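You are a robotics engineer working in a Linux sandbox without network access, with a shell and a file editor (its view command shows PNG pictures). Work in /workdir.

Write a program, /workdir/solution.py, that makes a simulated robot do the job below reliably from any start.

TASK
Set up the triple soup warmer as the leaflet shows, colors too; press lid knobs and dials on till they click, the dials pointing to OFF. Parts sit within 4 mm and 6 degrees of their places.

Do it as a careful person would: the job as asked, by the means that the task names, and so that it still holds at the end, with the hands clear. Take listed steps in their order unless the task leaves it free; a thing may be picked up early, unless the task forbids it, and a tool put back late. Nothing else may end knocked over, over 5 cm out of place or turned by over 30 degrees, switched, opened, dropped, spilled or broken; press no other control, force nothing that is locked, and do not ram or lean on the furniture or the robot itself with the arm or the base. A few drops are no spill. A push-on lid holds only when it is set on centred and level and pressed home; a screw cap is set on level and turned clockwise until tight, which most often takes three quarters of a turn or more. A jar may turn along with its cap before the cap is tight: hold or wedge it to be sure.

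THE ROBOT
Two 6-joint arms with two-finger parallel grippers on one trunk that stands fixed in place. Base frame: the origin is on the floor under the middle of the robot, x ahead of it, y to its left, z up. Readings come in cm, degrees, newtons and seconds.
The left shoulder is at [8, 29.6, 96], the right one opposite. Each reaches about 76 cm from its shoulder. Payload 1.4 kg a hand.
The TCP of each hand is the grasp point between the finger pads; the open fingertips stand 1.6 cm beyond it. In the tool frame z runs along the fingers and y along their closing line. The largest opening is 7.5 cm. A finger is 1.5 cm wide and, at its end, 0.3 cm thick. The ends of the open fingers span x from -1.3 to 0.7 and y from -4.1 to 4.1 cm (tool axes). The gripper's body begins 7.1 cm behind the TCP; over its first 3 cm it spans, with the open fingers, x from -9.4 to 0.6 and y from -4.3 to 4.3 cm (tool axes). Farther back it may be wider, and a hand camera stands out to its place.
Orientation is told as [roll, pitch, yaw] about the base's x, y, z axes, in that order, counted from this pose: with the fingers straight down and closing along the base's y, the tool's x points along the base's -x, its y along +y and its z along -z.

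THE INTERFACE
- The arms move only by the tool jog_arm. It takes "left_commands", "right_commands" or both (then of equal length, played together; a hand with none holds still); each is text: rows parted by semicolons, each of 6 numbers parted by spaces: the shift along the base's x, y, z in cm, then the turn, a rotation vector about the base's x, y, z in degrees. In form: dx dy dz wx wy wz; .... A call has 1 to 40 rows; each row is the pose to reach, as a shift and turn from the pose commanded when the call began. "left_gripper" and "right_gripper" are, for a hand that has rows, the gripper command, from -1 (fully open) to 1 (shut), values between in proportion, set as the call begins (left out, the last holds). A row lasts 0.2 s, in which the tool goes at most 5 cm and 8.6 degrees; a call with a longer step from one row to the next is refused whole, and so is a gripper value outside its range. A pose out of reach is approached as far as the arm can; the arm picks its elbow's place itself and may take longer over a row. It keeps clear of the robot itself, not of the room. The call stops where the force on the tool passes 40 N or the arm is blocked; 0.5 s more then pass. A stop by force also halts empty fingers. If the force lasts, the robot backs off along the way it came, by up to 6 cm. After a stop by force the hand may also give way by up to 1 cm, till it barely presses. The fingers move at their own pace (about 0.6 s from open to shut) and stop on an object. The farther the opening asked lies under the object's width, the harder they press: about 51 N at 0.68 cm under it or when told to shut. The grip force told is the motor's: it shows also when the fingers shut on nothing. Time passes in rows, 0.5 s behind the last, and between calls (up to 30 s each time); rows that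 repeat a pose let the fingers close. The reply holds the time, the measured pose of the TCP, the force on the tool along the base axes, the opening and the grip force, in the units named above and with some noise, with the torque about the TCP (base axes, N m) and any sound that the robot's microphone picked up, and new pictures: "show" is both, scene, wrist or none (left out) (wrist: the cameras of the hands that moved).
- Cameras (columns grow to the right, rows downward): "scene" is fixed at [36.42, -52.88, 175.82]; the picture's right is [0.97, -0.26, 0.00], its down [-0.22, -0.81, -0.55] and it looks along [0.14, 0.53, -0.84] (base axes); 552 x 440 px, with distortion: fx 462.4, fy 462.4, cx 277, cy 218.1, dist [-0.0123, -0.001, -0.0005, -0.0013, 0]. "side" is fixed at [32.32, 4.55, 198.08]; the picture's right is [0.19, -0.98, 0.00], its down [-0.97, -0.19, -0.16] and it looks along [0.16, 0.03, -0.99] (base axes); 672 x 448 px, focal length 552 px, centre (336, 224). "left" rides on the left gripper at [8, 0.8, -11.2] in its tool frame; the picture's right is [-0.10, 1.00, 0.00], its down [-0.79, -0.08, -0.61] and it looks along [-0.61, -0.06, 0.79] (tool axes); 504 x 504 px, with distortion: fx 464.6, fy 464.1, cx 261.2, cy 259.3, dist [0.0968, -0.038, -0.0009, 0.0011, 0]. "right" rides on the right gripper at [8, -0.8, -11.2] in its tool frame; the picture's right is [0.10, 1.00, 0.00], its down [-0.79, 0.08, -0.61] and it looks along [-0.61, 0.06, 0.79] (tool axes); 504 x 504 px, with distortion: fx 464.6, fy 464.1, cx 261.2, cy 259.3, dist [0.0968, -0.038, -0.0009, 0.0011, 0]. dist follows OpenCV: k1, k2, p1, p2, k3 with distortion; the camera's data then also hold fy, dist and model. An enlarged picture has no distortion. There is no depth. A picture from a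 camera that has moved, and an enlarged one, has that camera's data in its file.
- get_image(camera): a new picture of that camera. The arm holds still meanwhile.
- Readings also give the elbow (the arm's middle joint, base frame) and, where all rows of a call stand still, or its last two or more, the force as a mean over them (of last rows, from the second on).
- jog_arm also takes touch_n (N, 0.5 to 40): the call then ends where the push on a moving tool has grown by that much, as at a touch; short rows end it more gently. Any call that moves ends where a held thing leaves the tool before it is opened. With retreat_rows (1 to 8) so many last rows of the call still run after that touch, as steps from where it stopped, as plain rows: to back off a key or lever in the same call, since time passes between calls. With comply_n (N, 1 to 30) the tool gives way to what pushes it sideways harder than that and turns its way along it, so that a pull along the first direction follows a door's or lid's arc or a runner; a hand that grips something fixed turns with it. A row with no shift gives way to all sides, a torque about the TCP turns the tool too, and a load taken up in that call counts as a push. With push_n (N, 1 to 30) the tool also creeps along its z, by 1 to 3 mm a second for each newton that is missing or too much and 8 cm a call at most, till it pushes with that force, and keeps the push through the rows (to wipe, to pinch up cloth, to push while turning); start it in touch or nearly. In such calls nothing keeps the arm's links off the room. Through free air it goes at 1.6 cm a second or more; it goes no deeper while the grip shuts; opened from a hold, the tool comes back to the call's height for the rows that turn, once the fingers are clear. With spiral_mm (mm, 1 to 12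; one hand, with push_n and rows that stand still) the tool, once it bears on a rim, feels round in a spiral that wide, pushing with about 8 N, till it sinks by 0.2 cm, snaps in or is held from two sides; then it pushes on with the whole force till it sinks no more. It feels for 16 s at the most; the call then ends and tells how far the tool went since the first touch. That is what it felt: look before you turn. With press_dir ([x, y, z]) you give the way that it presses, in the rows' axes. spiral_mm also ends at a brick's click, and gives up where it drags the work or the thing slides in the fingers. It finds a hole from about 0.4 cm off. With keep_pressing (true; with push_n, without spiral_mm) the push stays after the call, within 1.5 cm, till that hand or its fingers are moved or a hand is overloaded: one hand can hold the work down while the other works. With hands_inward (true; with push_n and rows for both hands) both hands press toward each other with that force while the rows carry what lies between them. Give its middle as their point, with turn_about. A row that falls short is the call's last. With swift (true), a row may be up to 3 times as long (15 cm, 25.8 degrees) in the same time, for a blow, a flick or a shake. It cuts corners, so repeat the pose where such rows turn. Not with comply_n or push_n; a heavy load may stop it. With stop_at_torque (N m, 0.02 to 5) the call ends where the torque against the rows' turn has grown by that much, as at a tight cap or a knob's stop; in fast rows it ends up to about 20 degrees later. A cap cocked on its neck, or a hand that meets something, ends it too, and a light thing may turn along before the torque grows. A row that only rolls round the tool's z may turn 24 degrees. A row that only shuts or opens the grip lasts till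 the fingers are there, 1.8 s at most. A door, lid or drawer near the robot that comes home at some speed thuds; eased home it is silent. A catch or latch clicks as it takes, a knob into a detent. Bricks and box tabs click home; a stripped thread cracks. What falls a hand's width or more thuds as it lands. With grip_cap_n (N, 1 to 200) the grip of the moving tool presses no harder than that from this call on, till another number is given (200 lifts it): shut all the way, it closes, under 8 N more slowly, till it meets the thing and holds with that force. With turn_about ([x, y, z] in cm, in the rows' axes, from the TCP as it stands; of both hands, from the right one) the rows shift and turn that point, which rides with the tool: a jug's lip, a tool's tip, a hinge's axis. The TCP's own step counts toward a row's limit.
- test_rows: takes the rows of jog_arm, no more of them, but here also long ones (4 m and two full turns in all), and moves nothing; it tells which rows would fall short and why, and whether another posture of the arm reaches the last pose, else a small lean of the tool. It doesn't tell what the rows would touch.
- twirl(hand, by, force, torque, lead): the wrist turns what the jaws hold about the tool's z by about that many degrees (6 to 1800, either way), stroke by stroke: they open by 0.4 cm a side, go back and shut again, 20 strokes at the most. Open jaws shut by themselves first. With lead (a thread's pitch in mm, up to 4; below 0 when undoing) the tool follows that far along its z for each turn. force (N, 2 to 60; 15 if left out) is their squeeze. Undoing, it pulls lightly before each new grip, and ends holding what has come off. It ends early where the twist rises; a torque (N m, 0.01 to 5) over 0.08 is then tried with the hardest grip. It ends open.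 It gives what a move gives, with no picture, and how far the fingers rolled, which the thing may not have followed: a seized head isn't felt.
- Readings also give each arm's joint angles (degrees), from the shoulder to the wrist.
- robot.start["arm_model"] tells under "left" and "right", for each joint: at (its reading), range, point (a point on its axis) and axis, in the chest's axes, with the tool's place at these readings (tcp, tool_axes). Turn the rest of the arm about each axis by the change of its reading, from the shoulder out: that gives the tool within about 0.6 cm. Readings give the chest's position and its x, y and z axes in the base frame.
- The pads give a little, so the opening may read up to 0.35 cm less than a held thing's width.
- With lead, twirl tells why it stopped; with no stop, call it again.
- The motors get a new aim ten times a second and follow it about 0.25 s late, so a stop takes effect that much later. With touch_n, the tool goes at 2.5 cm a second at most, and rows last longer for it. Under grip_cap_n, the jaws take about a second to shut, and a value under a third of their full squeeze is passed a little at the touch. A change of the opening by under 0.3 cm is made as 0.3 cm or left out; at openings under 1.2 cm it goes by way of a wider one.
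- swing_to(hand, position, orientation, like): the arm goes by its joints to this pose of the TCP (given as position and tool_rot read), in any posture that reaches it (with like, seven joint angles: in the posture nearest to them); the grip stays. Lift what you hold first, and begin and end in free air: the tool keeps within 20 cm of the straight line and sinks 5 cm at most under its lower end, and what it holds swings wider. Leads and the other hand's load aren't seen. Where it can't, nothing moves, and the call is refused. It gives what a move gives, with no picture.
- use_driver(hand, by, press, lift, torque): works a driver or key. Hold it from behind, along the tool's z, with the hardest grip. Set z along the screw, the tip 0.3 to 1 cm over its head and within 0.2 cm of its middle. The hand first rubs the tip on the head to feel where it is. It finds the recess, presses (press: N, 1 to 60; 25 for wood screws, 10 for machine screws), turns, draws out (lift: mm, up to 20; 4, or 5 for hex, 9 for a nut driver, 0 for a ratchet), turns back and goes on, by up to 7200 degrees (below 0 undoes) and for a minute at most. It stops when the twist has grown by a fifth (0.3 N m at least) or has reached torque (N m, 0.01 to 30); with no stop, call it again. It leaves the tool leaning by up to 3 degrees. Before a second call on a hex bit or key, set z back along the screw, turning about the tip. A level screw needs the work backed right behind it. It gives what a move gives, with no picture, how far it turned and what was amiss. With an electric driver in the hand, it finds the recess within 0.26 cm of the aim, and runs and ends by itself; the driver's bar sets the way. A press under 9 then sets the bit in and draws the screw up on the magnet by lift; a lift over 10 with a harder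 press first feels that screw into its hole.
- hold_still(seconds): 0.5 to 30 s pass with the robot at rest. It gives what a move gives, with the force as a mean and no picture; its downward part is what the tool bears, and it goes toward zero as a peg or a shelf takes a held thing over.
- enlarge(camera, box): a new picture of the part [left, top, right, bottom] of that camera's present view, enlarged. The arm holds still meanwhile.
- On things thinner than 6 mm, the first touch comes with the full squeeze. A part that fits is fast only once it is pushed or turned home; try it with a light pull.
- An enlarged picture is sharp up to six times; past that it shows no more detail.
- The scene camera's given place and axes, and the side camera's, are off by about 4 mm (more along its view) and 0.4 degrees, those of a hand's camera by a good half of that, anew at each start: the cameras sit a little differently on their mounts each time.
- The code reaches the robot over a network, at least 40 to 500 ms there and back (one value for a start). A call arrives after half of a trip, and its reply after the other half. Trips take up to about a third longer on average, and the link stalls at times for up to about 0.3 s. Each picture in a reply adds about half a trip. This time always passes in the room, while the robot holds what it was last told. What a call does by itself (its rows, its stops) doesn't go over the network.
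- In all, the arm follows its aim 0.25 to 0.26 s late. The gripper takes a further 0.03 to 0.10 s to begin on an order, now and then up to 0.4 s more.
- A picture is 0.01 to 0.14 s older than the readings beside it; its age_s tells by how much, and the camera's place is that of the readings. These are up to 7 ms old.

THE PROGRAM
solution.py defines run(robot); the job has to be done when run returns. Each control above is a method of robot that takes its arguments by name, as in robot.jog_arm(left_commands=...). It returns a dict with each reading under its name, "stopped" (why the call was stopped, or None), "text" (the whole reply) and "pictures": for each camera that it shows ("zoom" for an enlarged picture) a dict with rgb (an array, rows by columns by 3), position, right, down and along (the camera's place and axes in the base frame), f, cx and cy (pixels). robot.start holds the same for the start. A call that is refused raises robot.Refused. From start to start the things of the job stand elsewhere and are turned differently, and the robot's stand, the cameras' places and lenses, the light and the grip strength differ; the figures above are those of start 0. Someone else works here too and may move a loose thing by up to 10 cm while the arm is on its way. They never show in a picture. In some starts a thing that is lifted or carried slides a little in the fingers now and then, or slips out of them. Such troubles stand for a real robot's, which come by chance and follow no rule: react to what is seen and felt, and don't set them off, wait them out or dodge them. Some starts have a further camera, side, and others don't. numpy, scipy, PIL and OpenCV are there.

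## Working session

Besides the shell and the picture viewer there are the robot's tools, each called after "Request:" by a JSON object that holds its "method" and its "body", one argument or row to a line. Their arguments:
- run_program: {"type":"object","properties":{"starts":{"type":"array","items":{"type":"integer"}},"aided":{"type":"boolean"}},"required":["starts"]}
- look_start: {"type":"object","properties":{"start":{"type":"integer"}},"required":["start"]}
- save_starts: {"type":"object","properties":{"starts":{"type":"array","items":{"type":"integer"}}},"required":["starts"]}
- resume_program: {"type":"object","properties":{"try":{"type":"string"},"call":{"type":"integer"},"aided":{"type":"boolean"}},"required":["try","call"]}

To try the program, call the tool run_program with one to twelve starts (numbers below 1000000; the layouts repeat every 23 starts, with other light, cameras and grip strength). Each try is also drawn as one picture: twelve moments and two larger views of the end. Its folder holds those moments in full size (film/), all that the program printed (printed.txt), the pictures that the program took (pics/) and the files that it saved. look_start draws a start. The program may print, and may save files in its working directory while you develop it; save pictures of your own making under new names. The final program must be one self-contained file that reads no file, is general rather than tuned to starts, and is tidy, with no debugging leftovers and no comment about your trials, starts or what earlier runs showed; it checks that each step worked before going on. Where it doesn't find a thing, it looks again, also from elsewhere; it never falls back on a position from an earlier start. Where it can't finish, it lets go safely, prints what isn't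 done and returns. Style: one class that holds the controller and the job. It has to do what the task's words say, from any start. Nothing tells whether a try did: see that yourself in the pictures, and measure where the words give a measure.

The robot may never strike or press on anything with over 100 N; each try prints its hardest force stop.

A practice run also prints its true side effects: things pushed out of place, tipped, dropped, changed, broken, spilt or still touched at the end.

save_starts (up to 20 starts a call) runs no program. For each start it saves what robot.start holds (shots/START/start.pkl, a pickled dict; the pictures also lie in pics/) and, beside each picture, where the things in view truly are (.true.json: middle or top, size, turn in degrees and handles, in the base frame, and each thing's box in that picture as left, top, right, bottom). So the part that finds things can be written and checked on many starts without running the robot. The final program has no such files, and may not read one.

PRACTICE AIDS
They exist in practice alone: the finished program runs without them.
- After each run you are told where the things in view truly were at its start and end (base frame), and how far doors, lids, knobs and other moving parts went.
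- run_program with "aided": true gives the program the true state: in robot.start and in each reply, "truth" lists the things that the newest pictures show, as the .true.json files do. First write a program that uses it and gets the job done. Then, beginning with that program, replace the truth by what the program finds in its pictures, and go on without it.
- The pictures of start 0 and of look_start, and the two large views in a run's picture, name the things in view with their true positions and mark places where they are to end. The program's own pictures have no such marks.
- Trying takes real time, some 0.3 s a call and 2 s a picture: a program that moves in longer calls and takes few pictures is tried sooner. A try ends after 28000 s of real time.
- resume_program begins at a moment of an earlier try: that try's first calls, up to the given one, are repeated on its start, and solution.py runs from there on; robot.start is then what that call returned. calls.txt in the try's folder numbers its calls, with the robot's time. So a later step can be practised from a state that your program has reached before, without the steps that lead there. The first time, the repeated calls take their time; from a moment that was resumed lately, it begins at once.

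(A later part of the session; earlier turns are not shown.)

Request:
{"method": "run_program", "body": {
  "starts": [84,85,86,87,88,89,90,91,92,93,94,95]
}}

```text
start 84: the program ran to its end; ended at 227 s after 101 calls; force stops 0; side effects: none; picture: runs/029_start84/film.png
truly, at the start (base frame, cm): warmer base middle [64.3, 18.0, 77.6], turned -90.0 degrees; small cream crock middle [63.8, 50.0, 78.4], turned -89.0 degrees; small crock lid middle [63.7, -13.2, 76.8], turned -90.0 degrees; lid rest middle [46.4, 36.5, 78.9], turned -91.0 degrees; potato soup marker middle [45.8, 1.5, 76.7], turned -91.0 degrees; small red crock middle [49.2, 63.4, 78.4], turned -89.0 degrees; small crock lid middle [49.3, -26.8, 76.8], turned -90.0 degrees; lid rest middle [46.3, 29.5, 78.9], turned -91.0 degrees; chili soup marker middle [46.0, 15.5, 76.7], turned -91.0 degrees; small green crock middle [63.6, 63.6, 78.4], turned -89.0 degrees; small crock lid middle [63.7, -26.8, 76.8], turned -90.0 degrees; lid rest middle [46.2, 22.5, 78.9], turned -91.0 degrees; pea soup marker middle [45.9, 8.5, 76.7], turned -91.0 degrees; steel spoon cup middle [49.4, 49.8, 78.8], turned -89.0 degrees; black lid knob middle [52.0, -9.0, 76.0], turned -90.0 degrees; white heat dial middle [46.0, -9.0, 75.7], turned -65.0 degrees
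truly, at the end (base frame, cm): warmer base middle [64.3, 18.0, 77.6], turned -90.0 degrees; small cream crock middle [63.8, 50.0, 78.4], turned -89.0 degrees; small crock lid middle [63.7, -13.2, 76.8], turned -90.0 degrees; lid rest middle [46.4, 36.5, 78.9], turned -91.0 degrees; potato soup marker middle [45.8, 1.5, 76.7], turned -91.0 degrees; small red crock middle [49.2, 63.4, 78.4], turned -89.0 degrees; small crock lid middle [49.3, -26.8, 76.8], turned -90.0 degrees; lid rest middle [46.3, 29.5, 78.9], turned -91.0 degrees; chili soup marker middle [46.0, 15.5, 76.7], turned -91.0 degrees; small green crock middle [63.6, 63.6, 78.4], turned -89.0 degrees; small crock lid middle [63.7, -26.8, 76.8], turned -90.0 degrees; lid rest middle [46.2, 22.5, 78.9], turned -91.0 degrees; pea soup marker middle [45.9, 8.5, 76.7], turned -91.0 degrees; steel spoon cup middle [49.4, 49.8, 78.8], turned -89.0 degrees; black lid knob middle [52.0, -9.0, 76.0], turned -90.0 degrees; white heat dial middle [55.2, 14.6, 78.5], turned -89.0 degrees
['Not done: the left marker, the middle marker, the right marker, the left rest, t']

start 85: the program ran to its end; ended at 286 s after 145 calls; force stops 0; side effects: none; picture: runs/029_start85/film.png
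truly, at the start (base frame, cm): warmer base middle [64.4, 18.3, 77.6], turned -87.0 degrees; small cream crock middle [67.4, 52.5, 78.4], turned -91.0 degrees; small crock lid middle [64.8, -13.0, 76.8], turned -90.0 degrees; lid rest middle [46.1, 34.2, 78.9], turned -91.0 degrees; potato soup marker middle [45.6, -0.8, 76.7], turned -91.0 degrees; small red crock middle [53.3, 66.4, 78.4], turned -91.0 degrees; small crock lid middle [50.3, -26.5, 76.8], turned -90.0 degrees; lid rest middle [46.0, 27.2, 78.9], turned -91.0 degrees; chili soup marker middle [45.8, 13.2, 76.7], turned -91.0 degrees; small green crock middle [67.7, 66.1, 78.4], turned -91.0 degrees; small crock lid middle [64.7, -26.6, 76.8], turned -90.0 degrees; lid rest middle [45.9, 20.2, 78.9], turned -91.0 degrees; pea soup marker middle [45.7, 6.2, 76.7], turned -91.0 degrees; steel spoon cup middle [53.0, 52.8, 78.8], turned -91.0 degrees; black lid knob middle [53.1, -8.7, 76.0], turned -90.0 degrees; white heat dial middle [47.1, -8.6, 75.7], turned -65.0 degrees
truly, at the end (base frame, cm): warmer base middle [64.3, 18.3, 77.6], turned -87.0 degrees; small cream crock middle [67.4, 52.5, 78.4], turned -91.0 degrees; small crock lid middle [64.8, -13.0, 76.8], turned -90.0 degrees; lid rest middle [46.1, 34.2, 78.9], turned -91.0 degrees; potato soup marker middle [45.6, -0.8, 76.7], turned -91.0 degrees; small red crock middle [53.3, 66.4, 78.4], turned -91.0 degrees; small crock lid middle [50.3, -26.5, 76.8], turned -90.0 degrees; lid rest middle [46.0, 27.2, 78.9], turned -91.0 degrees; chili soup marker middle [45.8, 13.2, 76.7], turned -91.0 degrees; small green crock middle [67.7, 66.1, 78.4], turned -91.0 degrees; small crock lid middle [64.7, -26.6, 76.8], turned -90.0 degrees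; lid rest middle [45.9, 20.2, 78.9], turned -91.0 degrees; pea soup marker middle [45.7, 6.2, 76.7], turned -91.0 degrees; steel spoon cup middle [53.0, 52.8, 78.8], turned -91.0 degrees; black lid knob middle [53.1, -8.7, 76.0], turned -90.0 degrees; white heat dial middle [54.8, 28.0, 78.5], turned -86.0 degrees
['Not done: the left marker, the middle marker, the right marker, the left rest, t']

start 86: the program ran to its end; ended at 825 s after 359 calls; force stops 0; side effects: none; picture: runs/029_start86/film.png
truly, at the start (base frame, cm): warmer base middle [64.3, 18.0, 77.6], turned -90.0 degrees; small cream crock middle [64.3, 54.1, 78.4], turned -89.0 degrees; small crock lid middle [63.7, -13.2, 76.8], turned -90.0 degrees; lid rest middle [44.1, 37.8, 78.9], turned -88.0 degrees; potato soup marker middle [45.4, 2.8, 76.7], turned -88.0 degrees; small red crock middle [49.6, 67.4, 78.4], turned -89.0 degrees; small crock lid middle [49.3, -26.8, 76.8], turned -90.0 degrees; lid rest middle [44.4, 30.8, 78.9], turned -88.0 degrees; chili soup marker middle [44.9, 16.8, 76.7], turned -88.0 degrees; small green crock middle [64.0, 67.7, 78.4], turned -89.0 degrees; small crock lid middle [63.7, -26.8, 76.8], turned -90.0 degrees; lid rest middle [44.6, 23.8, 78.9], turned -88.0 degrees; pea soup marker middle [45.1, 9.8, 76.7], turned -88.0 degrees; steel spoon cup middle [49.9, 53.8, 78.8], turned -89.0 degrees; black lid knob middle [52.0, -9.0, 76.0], turned -90.0 degrees; white heat dial middle [46.0, -9.0, 75.7], turned -65.0 degrees
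truly, at the end (base frame, cm): warmer base middle [64.3, 18.0, 77.6], turned -90.0 degrees; small cream crock middle [64.4, 31.3, 79.2], turned -110.0 degrees; small crock lid middle [64.6, 31.3, 84.1], turned -63.0 degrees; lid rest middle [44.1, 37.8, 78.9], turned -88.0 degrees; potato soup marker middle [45.4, 2.8, 76.7], turned -88.0 degrees; small red crock middle [64.4, 18.0, 79.2], turned -141.0 degrees; small crock lid middle [64.6, 18.0, 84.1], turned -51.0 degrees; lid rest middle [44.4, 30.8, 78.9], turned -88.0 degrees; chili soup marker middle [44.9, 16.8, 76.7], turned -88.0 degrees; small green crock middle [64.8, 4.4, 79.2], turned -135.0 degrees; small crock lid middle [64.7, 4.5, 84.1], turned -50.0 degrees; lid rest middle [44.6, 23.8, 78.9], turned -88.0 degrees; pea soup marker middle [45.1, 9.8, 76.7], turned -88.0 degrees; steel spoon cup middle [49.9, 53.8, 78.8], turned -89.0 degrees; black lid knob middle [64.6, 31.3, 86.2], turned -59.0 degrees; white heat dial middle [46.0, -9.0, 75.7], turned -65.0 degrees
["the lid isn't where it was", "the knob isn't where it was", "the knob isn't where it was", 'Not done: the left dial, the middle dial, the right dial, the left marker, the m']

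start 87: the program ran to its end; ended at 444 s after 208 calls; force stops 0; side effects: none; picture: runs/029_start87/film.png
truly, at the start (base frame, cm): warmer base middle [64.3, 18.0, 77.6], turned -90.0 degrees; small cream crock middle [62.8, 53.0, 78.4], turned -90.0 degrees; small crock lid middle [63.7, -13.2, 76.8], turned -90.0 degrees; lid rest middle [46.0, 34.9, 78.9], turned -90.0 degrees; potato soup marker middle [45.9, -0.1, 76.7], turned -90.0 degrees; small red crock middle [48.4, 66.6, 78.4], turned -90.0 degrees; small crock lid middle [49.3, -26.8, 76.8], turned -90.0 degrees; lid rest middle [46.0, 27.9, 78.9], turned -90.0 degrees; chili soup marker middle [45.9, 13.9, 76.7], turned -90.0 degrees; small green crock middle [62.8, 66.6, 78.4], turned -90.0 degrees; small crock lid middle [63.7, -26.8, 76.8], turned -90.0 degrees; lid rest middle [46.0, 20.9, 78.9], turned -90.0 degrees; pea soup marker middle [45.9, 6.9, 76.7], turned -90.0 degrees; steel spoon cup middle [48.4, 53.0, 78.8], turned -90.0 degrees; black lid knob middle [52.0, -9.0, 76.0], turned -90.0 degrees; white heat dial middle [46.0, -9.0, 75.7], turned -65.0 degrees
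truly, at the end (base frame, cm): warmer base middle [64.3, 18.0, 77.6], turned -90.0 degrees; small cream crock middle [64.7, 31.3, 79.2], turned -104.0 degrees; small crock lid middle [63.7, -13.2, 76.8], turned -90.0 degrees; lid rest middle [46.0, 34.9, 78.9], turned -90.0 degrees; potato soup marker middle [45.9, -0.1, 76.7], turned -90.0 degrees; small red crock middle [64.4, 17.9, 79.2], turned -120.0 degrees; small crock lid middle [49.3, -26.8, 76.8], turned -90.0 degrees; lid rest middle [46.0, 27.9, 78.9], turned -90.0 degrees; chili soup marker middle [45.9, 13.9, 76.7], turned -90.0 degrees; small green crock middle [64.6, 4.7, 79.2], turned -144.0 degrees; small crock lid middle [63.7, -26.8, 76.8], turned -90.0 degrees; lid rest middle [46.0, 20.9, 78.9], turned -90.0 degrees; pea soup marker middle [45.9, 6.9, 76.7], turned -90.0 degrees; steel spoon cup middle [73.7, 11.2, 80.5], turned -130.0 degrees; black lid knob middle [52.0, -9.0, 76.0], turned -90.0 degrees; white heat dial middle [46.0, -9.0, 75.7], turned -65.0 degrees
["the cup isn't where it was", 'Not done: the left dial, the middle dial, the right dial, the left marker, the m']

start 88: the program ran to its end; ended at 194 s after 103 calls; force stops 0; side effects: none; picture: runs/029_start88/film.png
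truly, at the start (base frame, cm): warmer base middle [64.3, 18.0, 77.6], turned -90.0 degrees; small cream crock middle [63.2, 52.6, 78.4], turned -92.0 degrees; small crock lid middle [64.0, -13.7, 76.8], turned -94.0 degrees; lid rest middle [45.0, 35.7, 78.9], turned -90.0 degrees; potato soup marker middle [45.2, 0.7, 76.7], turned -90.0 degrees; small red crock middle [49.3, 66.8, 78.4], turned -92.0 degrees; small crock lid middle [48.6, -26.2, 76.8], turned -94.0 degrees; lid rest middle [45.0, 28.7, 78.9], turned -90.0 degrees; chili soup marker middle [45.1, 14.7, 76.7], turned -90.0 degrees; small green crock middle [63.7, 66.2, 78.4], turned -92.0 degrees; small crock lid middle [63.0, -27.3, 76.8], turned -94.0 degrees; lid rest middle [45.1, 21.7, 78.9], turned -90.0 degrees; pea soup marker middle [45.2, 7.7, 76.7], turned -90.0 degrees; steel spoon cup middle [48.8, 53.2, 78.8], turned -92.0 degrees; black lid knob middle [52.7, -8.6, 76.0], turned -94.0 degrees; white heat dial middle [46.7, -8.2, 75.7], turned -69.0 degrees
truly, at the end (base frame, cm): warmer base middle [64.3, 18.0, 77.6], turned -90.0 degrees; small cream crock middle [63.2, 52.6, 78.4], turned -92.0 degrees; small crock lid middle [64.0, -13.7, 76.8], turned -94.0 degrees; lid rest middle [45.0, 35.7, 78.9], turned -90.0 degrees; potato soup marker middle [45.2, 0.7, 76.7], turned -90.0 degrees; small red crock middle [49.3, 66.8, 78.4], turned -92.0 degrees; small crock lid middle [48.6, -26.2, 76.8], turned -94.0 degrees; lid rest middle [45.0, 28.7, 78.9], turned -90.0 degrees; chili soup marker middle [45.1, 14.7, 76.7], turned -90.0 degrees; small green crock middle [63.7, 66.2, 78.4], turned -92.0 degrees; small crock lid middle [63.0, -27.3, 76.8], turned -94.0 degrees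; lid rest middle [45.1, 21.7, 78.9], turned -90.0 degrees; pea soup marker middle [45.2, 7.7, 76.7], turned -90.0 degrees; steel spoon cup middle [73.7, 11.3, 80.5], turned -153.0 degrees; black lid knob middle [52.7, -8.6, 76.0], turned -94.0 degrees; white heat dial middle [46.7, -8.2, 75.7], turned -69.0 degrees
['Not done: the left dial, the middle dial, the right dial, the left marker, the m']

start 89: the program ran to its end; ended at 652 s after 272 calls; force stops 0; side effects: none; picture: runs/029_start89/film.png
truly, at the start (base frame, cm): warmer base middle [64.3, 18.3, 77.6], turned -93.0 degrees; small cream crock middle [62.9, 51.5, 78.4], turned -96.0 degrees; small crock lid middle [63.7, -13.2, 76.8], turned -90.0 degrees; lid rest middle [45.5, 33.9, 78.9], turned -90.0 degrees; potato soup marker middle [45.6, -1.1, 76.7], turned -90.0 degrees; small red crock middle [50.0, 66.4, 78.4], turned -96.0 degrees; small crock lid middle [49.3, -26.8, 76.8], turned -90.0 degrees; lid rest middle [45.5, 26.9, 78.9], turned -90.0 degrees; chili soup marker middle [45.5, 12.9, 76.7], turned -90.0 degrees; small green crock middle [64.3, 65.0, 78.4], turned -96.0 degrees; small crock lid middle [63.7, -26.8, 76.8], turned -90.0 degrees; lid rest middle [45.5, 19.9, 78.9], turned -90.0 degrees; pea soup marker middle [45.5, 5.9, 76.7], turned -90.0 degrees; steel spoon cup middle [48.6, 52.9, 78.8], turned -96.0 degrees; black lid knob middle [52.0, -9.0, 76.0], turned -90.0 degrees; white heat dial middle [46.0, -9.0, 75.7], turned -65.0 degrees
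truly, at the end (base frame, cm): warmer base middle [64.3, 18.3, 77.6], turned -93.0 degrees; small cream crock middle [65.3, 31.8, 79.2], turned -118.0 degrees; small crock lid middle [64.4, 18.4, 84.1], turned -63.0 degrees; lid rest middle [45.5, 33.9, 78.9], turned -90.0 degrees; potato soup marker middle [45.6, -1.1, 76.7], turned -90.0 degrees; small red crock middle [64.4, 18.4, 79.2], turned -143.0 degrees; small crock lid middle [65.3, 31.8, 84.1], turned -44.0 degrees; lid rest middle [45.5, 26.9, 78.9], turned -90.0 degrees; chili soup marker middle [45.5, 12.9, 76.7], turned -90.0 degrees; small green crock middle [63.9, 4.6, 79.2], turned -147.0 degrees; small crock lid middle [64.0, 4.6, 84.1], turned -64.0 degrees; lid rest middle [45.5, 19.9, 78.9], turned -90.0 degrees; pea soup marker middle [45.5, 5.9, 76.7], turned -90.0 degrees; steel spoon cup middle [48.6, 52.9, 78.8], turned -96.0 degrees; black lid knob middle [52.0, -9.0, 76.0], turned -90.0 degrees; white heat dial middle [46.0, -9.0, 75.7], turned -65.0 degrees
["the cream crock isn't where it was", 'Not done: the left dial, the middle dial, the right dial, the left marker, the m']

start 90: the program ran to its end; ended at 218 s after 104 calls; force stops 0; side effects: none; picture: runs/029_start90/film.png
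truly, at the start (base frame, cm): warmer base middle [64.2, 16.9, 77.6], turned -90.0 degrees; small cream crock middle [68.7, 53.2, 78.4], turned -77.0 degrees; small crock lid middle [63.7, -13.2, 76.8], turned -90.0 degrees; lid rest middle [44.4, 35.4, 78.9], turned -88.0 degrees; potato soup marker middle [45.7, 0.4, 76.7], turned -88.0 degrees; small red crock middle [51.6, 63.2, 78.4], turned -77.0 degrees; small crock lid middle [49.3, -26.8, 76.8], turned -90.0 degrees; lid rest middle [44.6, 28.4, 78.9], turned -88.0 degrees; chili soup marker middle [45.2, 14.4, 76.7], turned -88.0 degrees; small green crock middle [65.7, 66.5, 78.4], turned -77.0 degrees; small crock lid middle [63.7, -26.8, 76.8], turned -90.0 degrees; lid rest middle [44.9, 21.4, 78.9], turned -88.0 degrees; pea soup marker middle [45.4, 7.4, 76.7], turned -88.0 degrees; steel spoon cup middle [54.7, 50.0, 78.8], turned -77.0 degrees; black lid knob middle [52.0, -9.0, 76.0], turned -90.0 degrees; white heat dial middle [46.0, -9.0, 75.7], turned -65.0 degrees
truly, at the end (base frame, cm): warmer base middle [64.2, 16.9, 77.6], turned -90.0 degrees; small cream crock middle [68.7, 53.2, 78.4], turned -77.0 degrees; small crock lid middle [63.7, -13.2, 76.8], turned -90.0 degrees; lid rest middle [44.4, 35.4, 78.9], turned -88.0 degrees; potato soup marker middle [45.7, 0.4, 76.7], turned -88.0 degrees; small red crock middle [51.6, 63.2, 78.4], turned -77.0 degrees; small crock lid middle [49.3, -26.8, 76.8], turned -90.0 degrees; lid rest middle [44.6, 28.4, 78.9], turned -88.0 degrees; chili soup marker middle [45.2, 14.4, 76.7], turned -88.0 degrees; small green crock middle [65.7, 66.5, 78.4], turned -77.0 degrees; small crock lid middle [63.7, -26.8, 76.8], turned -90.0 degrees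; lid rest middle [44.9, 21.4, 78.9], turned -88.0 degrees; pea soup marker middle [45.4, 7.4, 76.7], turned -88.0 degrees; steel spoon cup middle [54.7, 50.0, 78.8], turned -77.0 degrees; black lid knob middle [52.0, -9.0, 76.0], turned -90.0 degrees; white heat dial middle [55.0, 27.0, 78.5], turned -89.0 degrees
['Not done: the left marker, the middle marker, the right marker, the left rest, t']

start 91: the program ran to its end; ended at 550 s after 246 calls; force stops 0; side effects: none; picture: runs/029_start91/film.png
truly, at the start (base frame, cm): warmer base middle [64.7, 17.3, 77.6], turned -90.0 degrees; small cream crock middle [64.9, 50.9, 78.4], turned -83.0 degrees; small crock lid middle [64.9, -13.3, 76.8], turned -91.0 degrees; lid rest middle [45.3, 36.2, 78.9], turned -88.0 degrees; potato soup marker middle [46.3, 1.2, 76.7], turned -88.0 degrees; small red crock middle [49.0, 62.8, 78.4], turned -83.0 degrees; small crock lid middle [50.4, -26.7, 76.8], turned -91.0 degrees; lid rest middle [45.5, 29.2, 78.9], turned -88.0 degrees; chili soup marker middle [45.9, 15.2, 76.7], turned -88.0 degrees; small green crock middle [63.4, 64.5, 78.4], turned -83.0 degrees; small crock lid middle [64.8, -26.9, 76.8], turned -91.0 degrees; lid rest middle [45.7, 22.2, 78.9], turned -88.0 degrees; pea soup marker middle [46.1, 8.2, 76.7], turned -88.0 degrees; steel spoon cup middle [50.6, 49.3, 78.8], turned -83.0 degrees; black lid knob middle [53.3, -8.9, 76.0], turned -91.0 degrees; white heat dial middle [47.3, -8.9, 75.7], turned -66.0 degrees
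truly, at the end (base frame, cm): warmer base middle [64.7, 17.3, 77.6], turned -90.0 degrees; small cream crock middle [64.9, 50.9, 78.4], turned -83.0 degrees; small crock lid middle [64.9, -13.3, 76.8], turned -91.0 degrees; lid rest middle [45.3, 36.2, 78.9], turned -88.0 degrees; potato soup marker middle [46.3, 1.2, 76.7], turned -88.0 degrees; small red crock middle [49.0, 62.8, 78.4], turned -83.0 degrees; small crock lid middle [50.4, -26.7, 76.8], turned -91.0 degrees; lid rest middle [45.5, 29.2, 78.9], turned -88.0 degrees; chili soup marker middle [45.9, 15.2, 76.7], turned -88.0 degrees; small green crock middle [63.4, 64.5, 78.4], turned -83.0 degrees; small crock lid middle [64.8, -26.9, 76.8], turned -91.0 degrees; lid rest middle [45.7, 22.2, 78.9], turned -88.0 degrees; pea soup marker middle [46.1, 8.2, 76.7], turned -88.0 degrees; steel spoon cup middle [50.8, 49.4, 78.8], turned -83.0 degrees; black lid knob middle [53.3, -8.9, 76.0], turned -91.0 degrees; white heat dial middle [55.7, 13.8, 78.5], turned -88.0 degrees
["the dial isn't where it was", "the fingers didn't come round the dial", "the dial isn't where it was", 'Not done: the left marker, the middle marker, the right marker, the left rest, t']

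start 92: the program ran to its end; ended at 700 s after 348 calls; force stops 0; side effects: none; picture: runs/029_start92/film.png
truly, at the start (base frame, cm): warmer base middle [64.3, 18.0, 77.6], turned -90.0 degrees; small cream crock middle [63.9, 49.6, 78.4], turned -88.0 degrees; small crock lid middle [63.7, -13.2, 76.8], turned -90.0 degrees; lid rest middle [46.1, 35.9, 78.9], turned -88.0 degrees; potato soup marker middle [47.0, 0.9, 76.7], turned -88.0 degrees; small red crock middle [49.2, 62.8, 78.4], turned -88.0 degrees; small crock lid middle [49.3, -26.8, 76.8], turned -90.0 degrees; lid rest middle [46.3, 28.9, 78.9], turned -88.0 degrees; chili soup marker middle [46.7, 14.9, 76.7], turned -88.0 degrees; small green crock middle [63.6, 63.2, 78.4], turned -88.0 degrees; small crock lid middle [63.7, -26.8, 76.8], turned -90.0 degrees; lid rest middle [46.5, 21.9, 78.9], turned -88.0 degrees; pea soup marker middle [46.8, 7.9, 76.7], turned -88.0 degrees; steel spoon cup middle [49.5, 49.2, 78.8], turned -88.0 degrees; black lid knob middle [52.0, -9.0, 76.0], turned -90.0 degrees; white heat dial middle [46.0, -9.0, 75.7], turned -65.0 degrees
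truly, at the end (base frame, cm): warmer base middle [64.3, 18.0, 77.6], turned -90.0 degrees; small cream crock middle [64.4, 31.5, 79.2], turned -115.0 degrees; small crock lid middle [64.6, 31.5, 84.1], turned -50.0 degrees; lid rest middle [46.1, 35.9, 78.9], turned -88.0 degrees; potato soup marker middle [47.0, 0.9, 76.7], turned -88.0 degrees; small red crock middle [64.6, 18.1, 79.2], turned -131.0 degrees; small crock lid middle [64.6, 18.0, 84.1], turned -66.0 degrees; lid rest middle [46.3, 28.9, 78.9], turned -88.0 degrees; chili soup marker middle [46.7, 14.9, 76.7], turned -88.0 degrees; small green crock middle [64.6, 4.2, 79.2], turned -129.0 degrees; small crock lid middle [64.6, 4.3, 84.1], turned -58.0 degrees; lid rest middle [46.5, 21.9, 78.9], turned -88.0 degrees; pea soup marker middle [46.8, 7.9, 76.7], turned -88.0 degrees; steel spoon cup middle [49.5, 49.2, 78.8], turned -88.0 degrees; black lid knob middle [64.6, 31.5, 86.2], turned -45.0 degrees; white heat dial middle [46.0, -9.0, 75.7], turned -65.0 degrees
["the lid isn't where it was", "the knob isn't where it was", "the knob isn't where it was", 'Not done: the left dial, the middle dial, the right dial, the left marker, the m']

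start 93: the program ran to its end; ended at 401 s after 197 calls; force stops 0; side effects: none; picture: runs/029_start93/film.png
truly, at the start (base frame, cm): warmer base middle [64.3, 18.0, 77.6], turned -90.0 degrees; small cream crock middle [64.7, 48.3, 78.4], turned -90.0 degrees; small crock lid middle [63.7, -13.2, 76.8], turned -90.0 degrees; lid rest middle [44.3, 35.9, 78.9], turned -87.0 degrees; potato soup marker middle [46.1, 0.9, 76.7], turned -87.0 degrees; small red crock middle [50.3, 61.9, 78.4], turned -90.0 degrees; small crock lid middle [49.3, -26.8, 76.8], turned -90.0 degrees; lid rest middle [44.7, 28.9, 78.9], turned -87.0 degrees; chili soup marker middle [45.4, 14.9, 76.7], turned -87.0 degrees; small green crock middle [64.7, 61.9, 78.4], turned -90.0 degrees; small crock lid middle [63.7, -26.8, 76.8], turned -90.0 degrees; lid rest middle [45.0, 21.9, 78.9], turned -87.0 degrees; pea soup marker middle [45.7, 7.9, 76.7], turned -87.0 degrees; steel spoon cup middle [50.3, 48.3, 78.8], turned -90.0 degrees; black lid knob middle [52.0, -9.0, 76.0], turned -90.0 degrees; white heat dial middle [46.0, -9.0, 75.7], turned -65.0 degrees
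truly, at the end (base frame, cm): warmer base middle [64.3, 18.0, 77.6], turned -90.0 degrees; small cream crock middle [64.6, 31.5, 79.2], turned -121.0 degrees; small crock lid middle [63.7, -13.2, 76.8], turned -90.0 degrees; lid rest middle [44.3, 35.9, 78.9], turned -87.0 degrees; potato soup marker middle [46.1, 0.9, 76.7], turned -87.0 degrees; small red crock middle [64.5, 18.1, 79.2], turned -76.0 degrees; small crock lid middle [49.3, -26.8, 76.8], turned -90.0 degrees; lid rest middle [44.7, 28.9, 78.9], turned -87.0 degrees; chili soup marker middle [45.4, 14.9, 76.7], turned -87.0 degrees; small green crock middle [64.8, 4.5, 79.2], turned -152.0 degrees; small crock lid middle [63.7, -26.8, 76.8], turned -90.0 degrees; lid rest middle [45.0, 21.9, 78.9], turned -87.0 degrees; pea soup marker middle [45.7, 7.9, 76.7], turned -87.0 degrees; steel spoon cup middle [73.6, 11.2, 80.5], turned -131.0 degrees; black lid knob middle [52.0, -9.0, 76.0], turned -90.0 degrees; white heat dial middle [46.0, -9.0, 75.7], turned -65.0 degrees
["the cup isn't where it was", 'Not done: the left dial, the middle dial, the right dial, the left marker, the m']

start 94: the program ran to its end; ended at 292 s after 107 calls; force stops 0; side effects: none; picture: runs/029_start94/film.png
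truly, at the start (base frame, cm): warmer base middle [64.4, 18.4, 77.6], turned -89.0 degrees; small cream crock middle [65.5, 49.3, 78.4], turned -88.0 degrees; small crock lid middle [64.7, -12.9, 76.8], turned -90.0 degrees; lid rest middle [46.5, 36.4, 78.9], turned -91.0 degrees; potato soup marker middle [45.9, 1.4, 76.7], turned -91.0 degrees; small red crock middle [50.7, 62.5, 78.4], turned -88.0 degrees; small crock lid middle [50.3, -26.5, 76.8], turned -90.0 degrees; lid rest middle [46.4, 29.4, 78.9], turned -91.0 degrees; chili soup marker middle [46.2, 15.4, 76.7], turned -91.0 degrees; small green crock middle [65.1, 62.9, 78.4], turned -88.0 degrees; small crock lid middle [64.7, -26.5, 76.8], turned -90.0 degrees; lid rest middle [46.3, 22.4, 78.9], turned -91.0 degrees; pea soup marker middle [46.1, 8.4, 76.7], turned -91.0 degrees; steel spoon cup middle [51.1, 48.9, 78.8], turned -88.0 degrees; black lid knob middle [53.0, -8.7, 76.0], turned -90.0 degrees; white heat dial middle [47.0, -8.7, 75.7], turned -65.0 degrees
truly, at the end (base frame, cm): warmer base middle [64.4, 18.4, 77.6], turned -89.0 degrees; small cream crock middle [65.5, 49.3, 78.4], turned -88.0 degrees; small crock lid middle [64.7, -12.9, 76.8], turned -90.0 degrees; lid rest middle [46.5, 36.4, 78.9], turned -91.0 degrees; potato soup marker middle [45.9, 1.4, 76.7], turned -91.0 degrees; small red crock middle [50.7, 62.5, 78.4], turned -88.0 degrees; small crock lid middle [50.3, -26.5, 76.8], turned -90.0 degrees; lid rest middle [46.4, 29.4, 78.9], turned -91.0 degrees; chili soup marker middle [46.2, 15.4, 76.7], turned -91.0 degrees; small green crock middle [65.1, 62.9, 78.4], turned -88.0 degrees; small crock lid middle [64.7, -26.5, 76.8], turned -90.0 degrees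; lid rest middle [46.3, 22.4, 78.9], turned -91.0 degrees; pea soup marker middle [46.1, 8.4, 76.7], turned -91.0 degrees; steel spoon cup middle [76.6, 26.2, 76.1], turned -160.0 degrees; black lid knob middle [53.0, -8.7, 76.0], turned -90.0 degrees; white heat dial middle [47.0, -8.7, 75.7], turned -65.0 degrees
['no hand can take the cup to its place', 'no hand can take the cup to its place', 'no hand can take the cup to its place', 'Not done: the left dial, the middle dial, the right dial, the left marker, the m']

start 95: the program ran to its end; ended at 633 s after 275 calls; force stops 0; side effects: none; picture: runs/029_start95/film.png
truly, at the start (base frame, cm): warmer base middle [64.5, 19.4, 77.6], turned -90.0 degrees; small cream crock middle [63.7, 50.6, 78.4], turned -100.0 degrees; small crock lid middle [63.7, -13.2, 76.8], turned -90.0 degrees; lid rest middle [47.1, 35.2, 78.9], turned -94.0 degrees; potato soup marker middle [44.8, 0.3, 76.7], turned -94.0 degrees; small red crock middle [52.0, 66.5, 78.4], turned -100.0 degrees; small crock lid middle [49.3, -26.8, 76.8], turned -90.0 degrees; lid rest middle [46.7, 28.2, 78.9], turned -94.0 degrees; chili soup marker middle [45.7, 14.3, 76.7], turned -94.0 degrees; small green crock middle [66.1, 64.0, 78.4], turned -100.0 degrees; small crock lid middle [63.7, -26.8, 76.8], turned -90.0 degrees; lid rest middle [46.2, 21.3, 78.9], turned -94.0 degrees; pea soup marker middle [45.3, 7.3, 76.7], turned -94.0 degrees; steel spoon cup middle [49.6, 53.1, 78.8], turned -100.0 degrees; black lid knob middle [52.0, -9.0, 76.0], turned -90.0 degrees; white heat dial middle [46.0, -9.0, 75.7], turned -65.0 degrees
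truly, at the end (base frame, cm): warmer base middle [64.5, 19.4, 77.6], turned -90.0 degrees; small cream crock middle [64.6, 33.0, 79.2], turned -125.0 degrees; small crock lid middle [64.8, 32.9, 84.1], turned -58.0 degrees; lid rest middle [47.1, 35.2, 78.9], turned -94.0 degrees; potato soup marker middle [44.8, 0.3, 76.7], turned -94.0 degrees; small red crock middle [64.6, 19.4, 79.2], turned -150.0 degrees; small crock lid middle [64.6, 19.4, 84.1], turned -66.0 degrees; lid rest middle [46.7, 28.2, 78.9], turned -94.0 degrees; chili soup marker middle [45.7, 14.3, 76.7], turned -94.0 degrees; small green crock middle [64.8, 5.8, 79.2], turned -144.0 degrees; small crock lid middle [64.8, 5.8, 84.1], turned -46.0 degrees; lid rest middle [46.2, 21.3, 78.9], turned -94.0 degrees; pea soup marker middle [45.3, 7.3, 76.7], turned -94.0 degrees; steel spoon cup middle [49.6, 53.1, 78.8], turned -100.0 degrees; black lid knob middle [52.0, -9.0, 76.0], turned -90.0 degrees; white heat dial middle [46.0, -9.0, 75.7], turned -65.0 degrees
["the cream crock isn't where it was", 'Not done: the left dial, the middle dial, the right dial, the left marker, the m']
```

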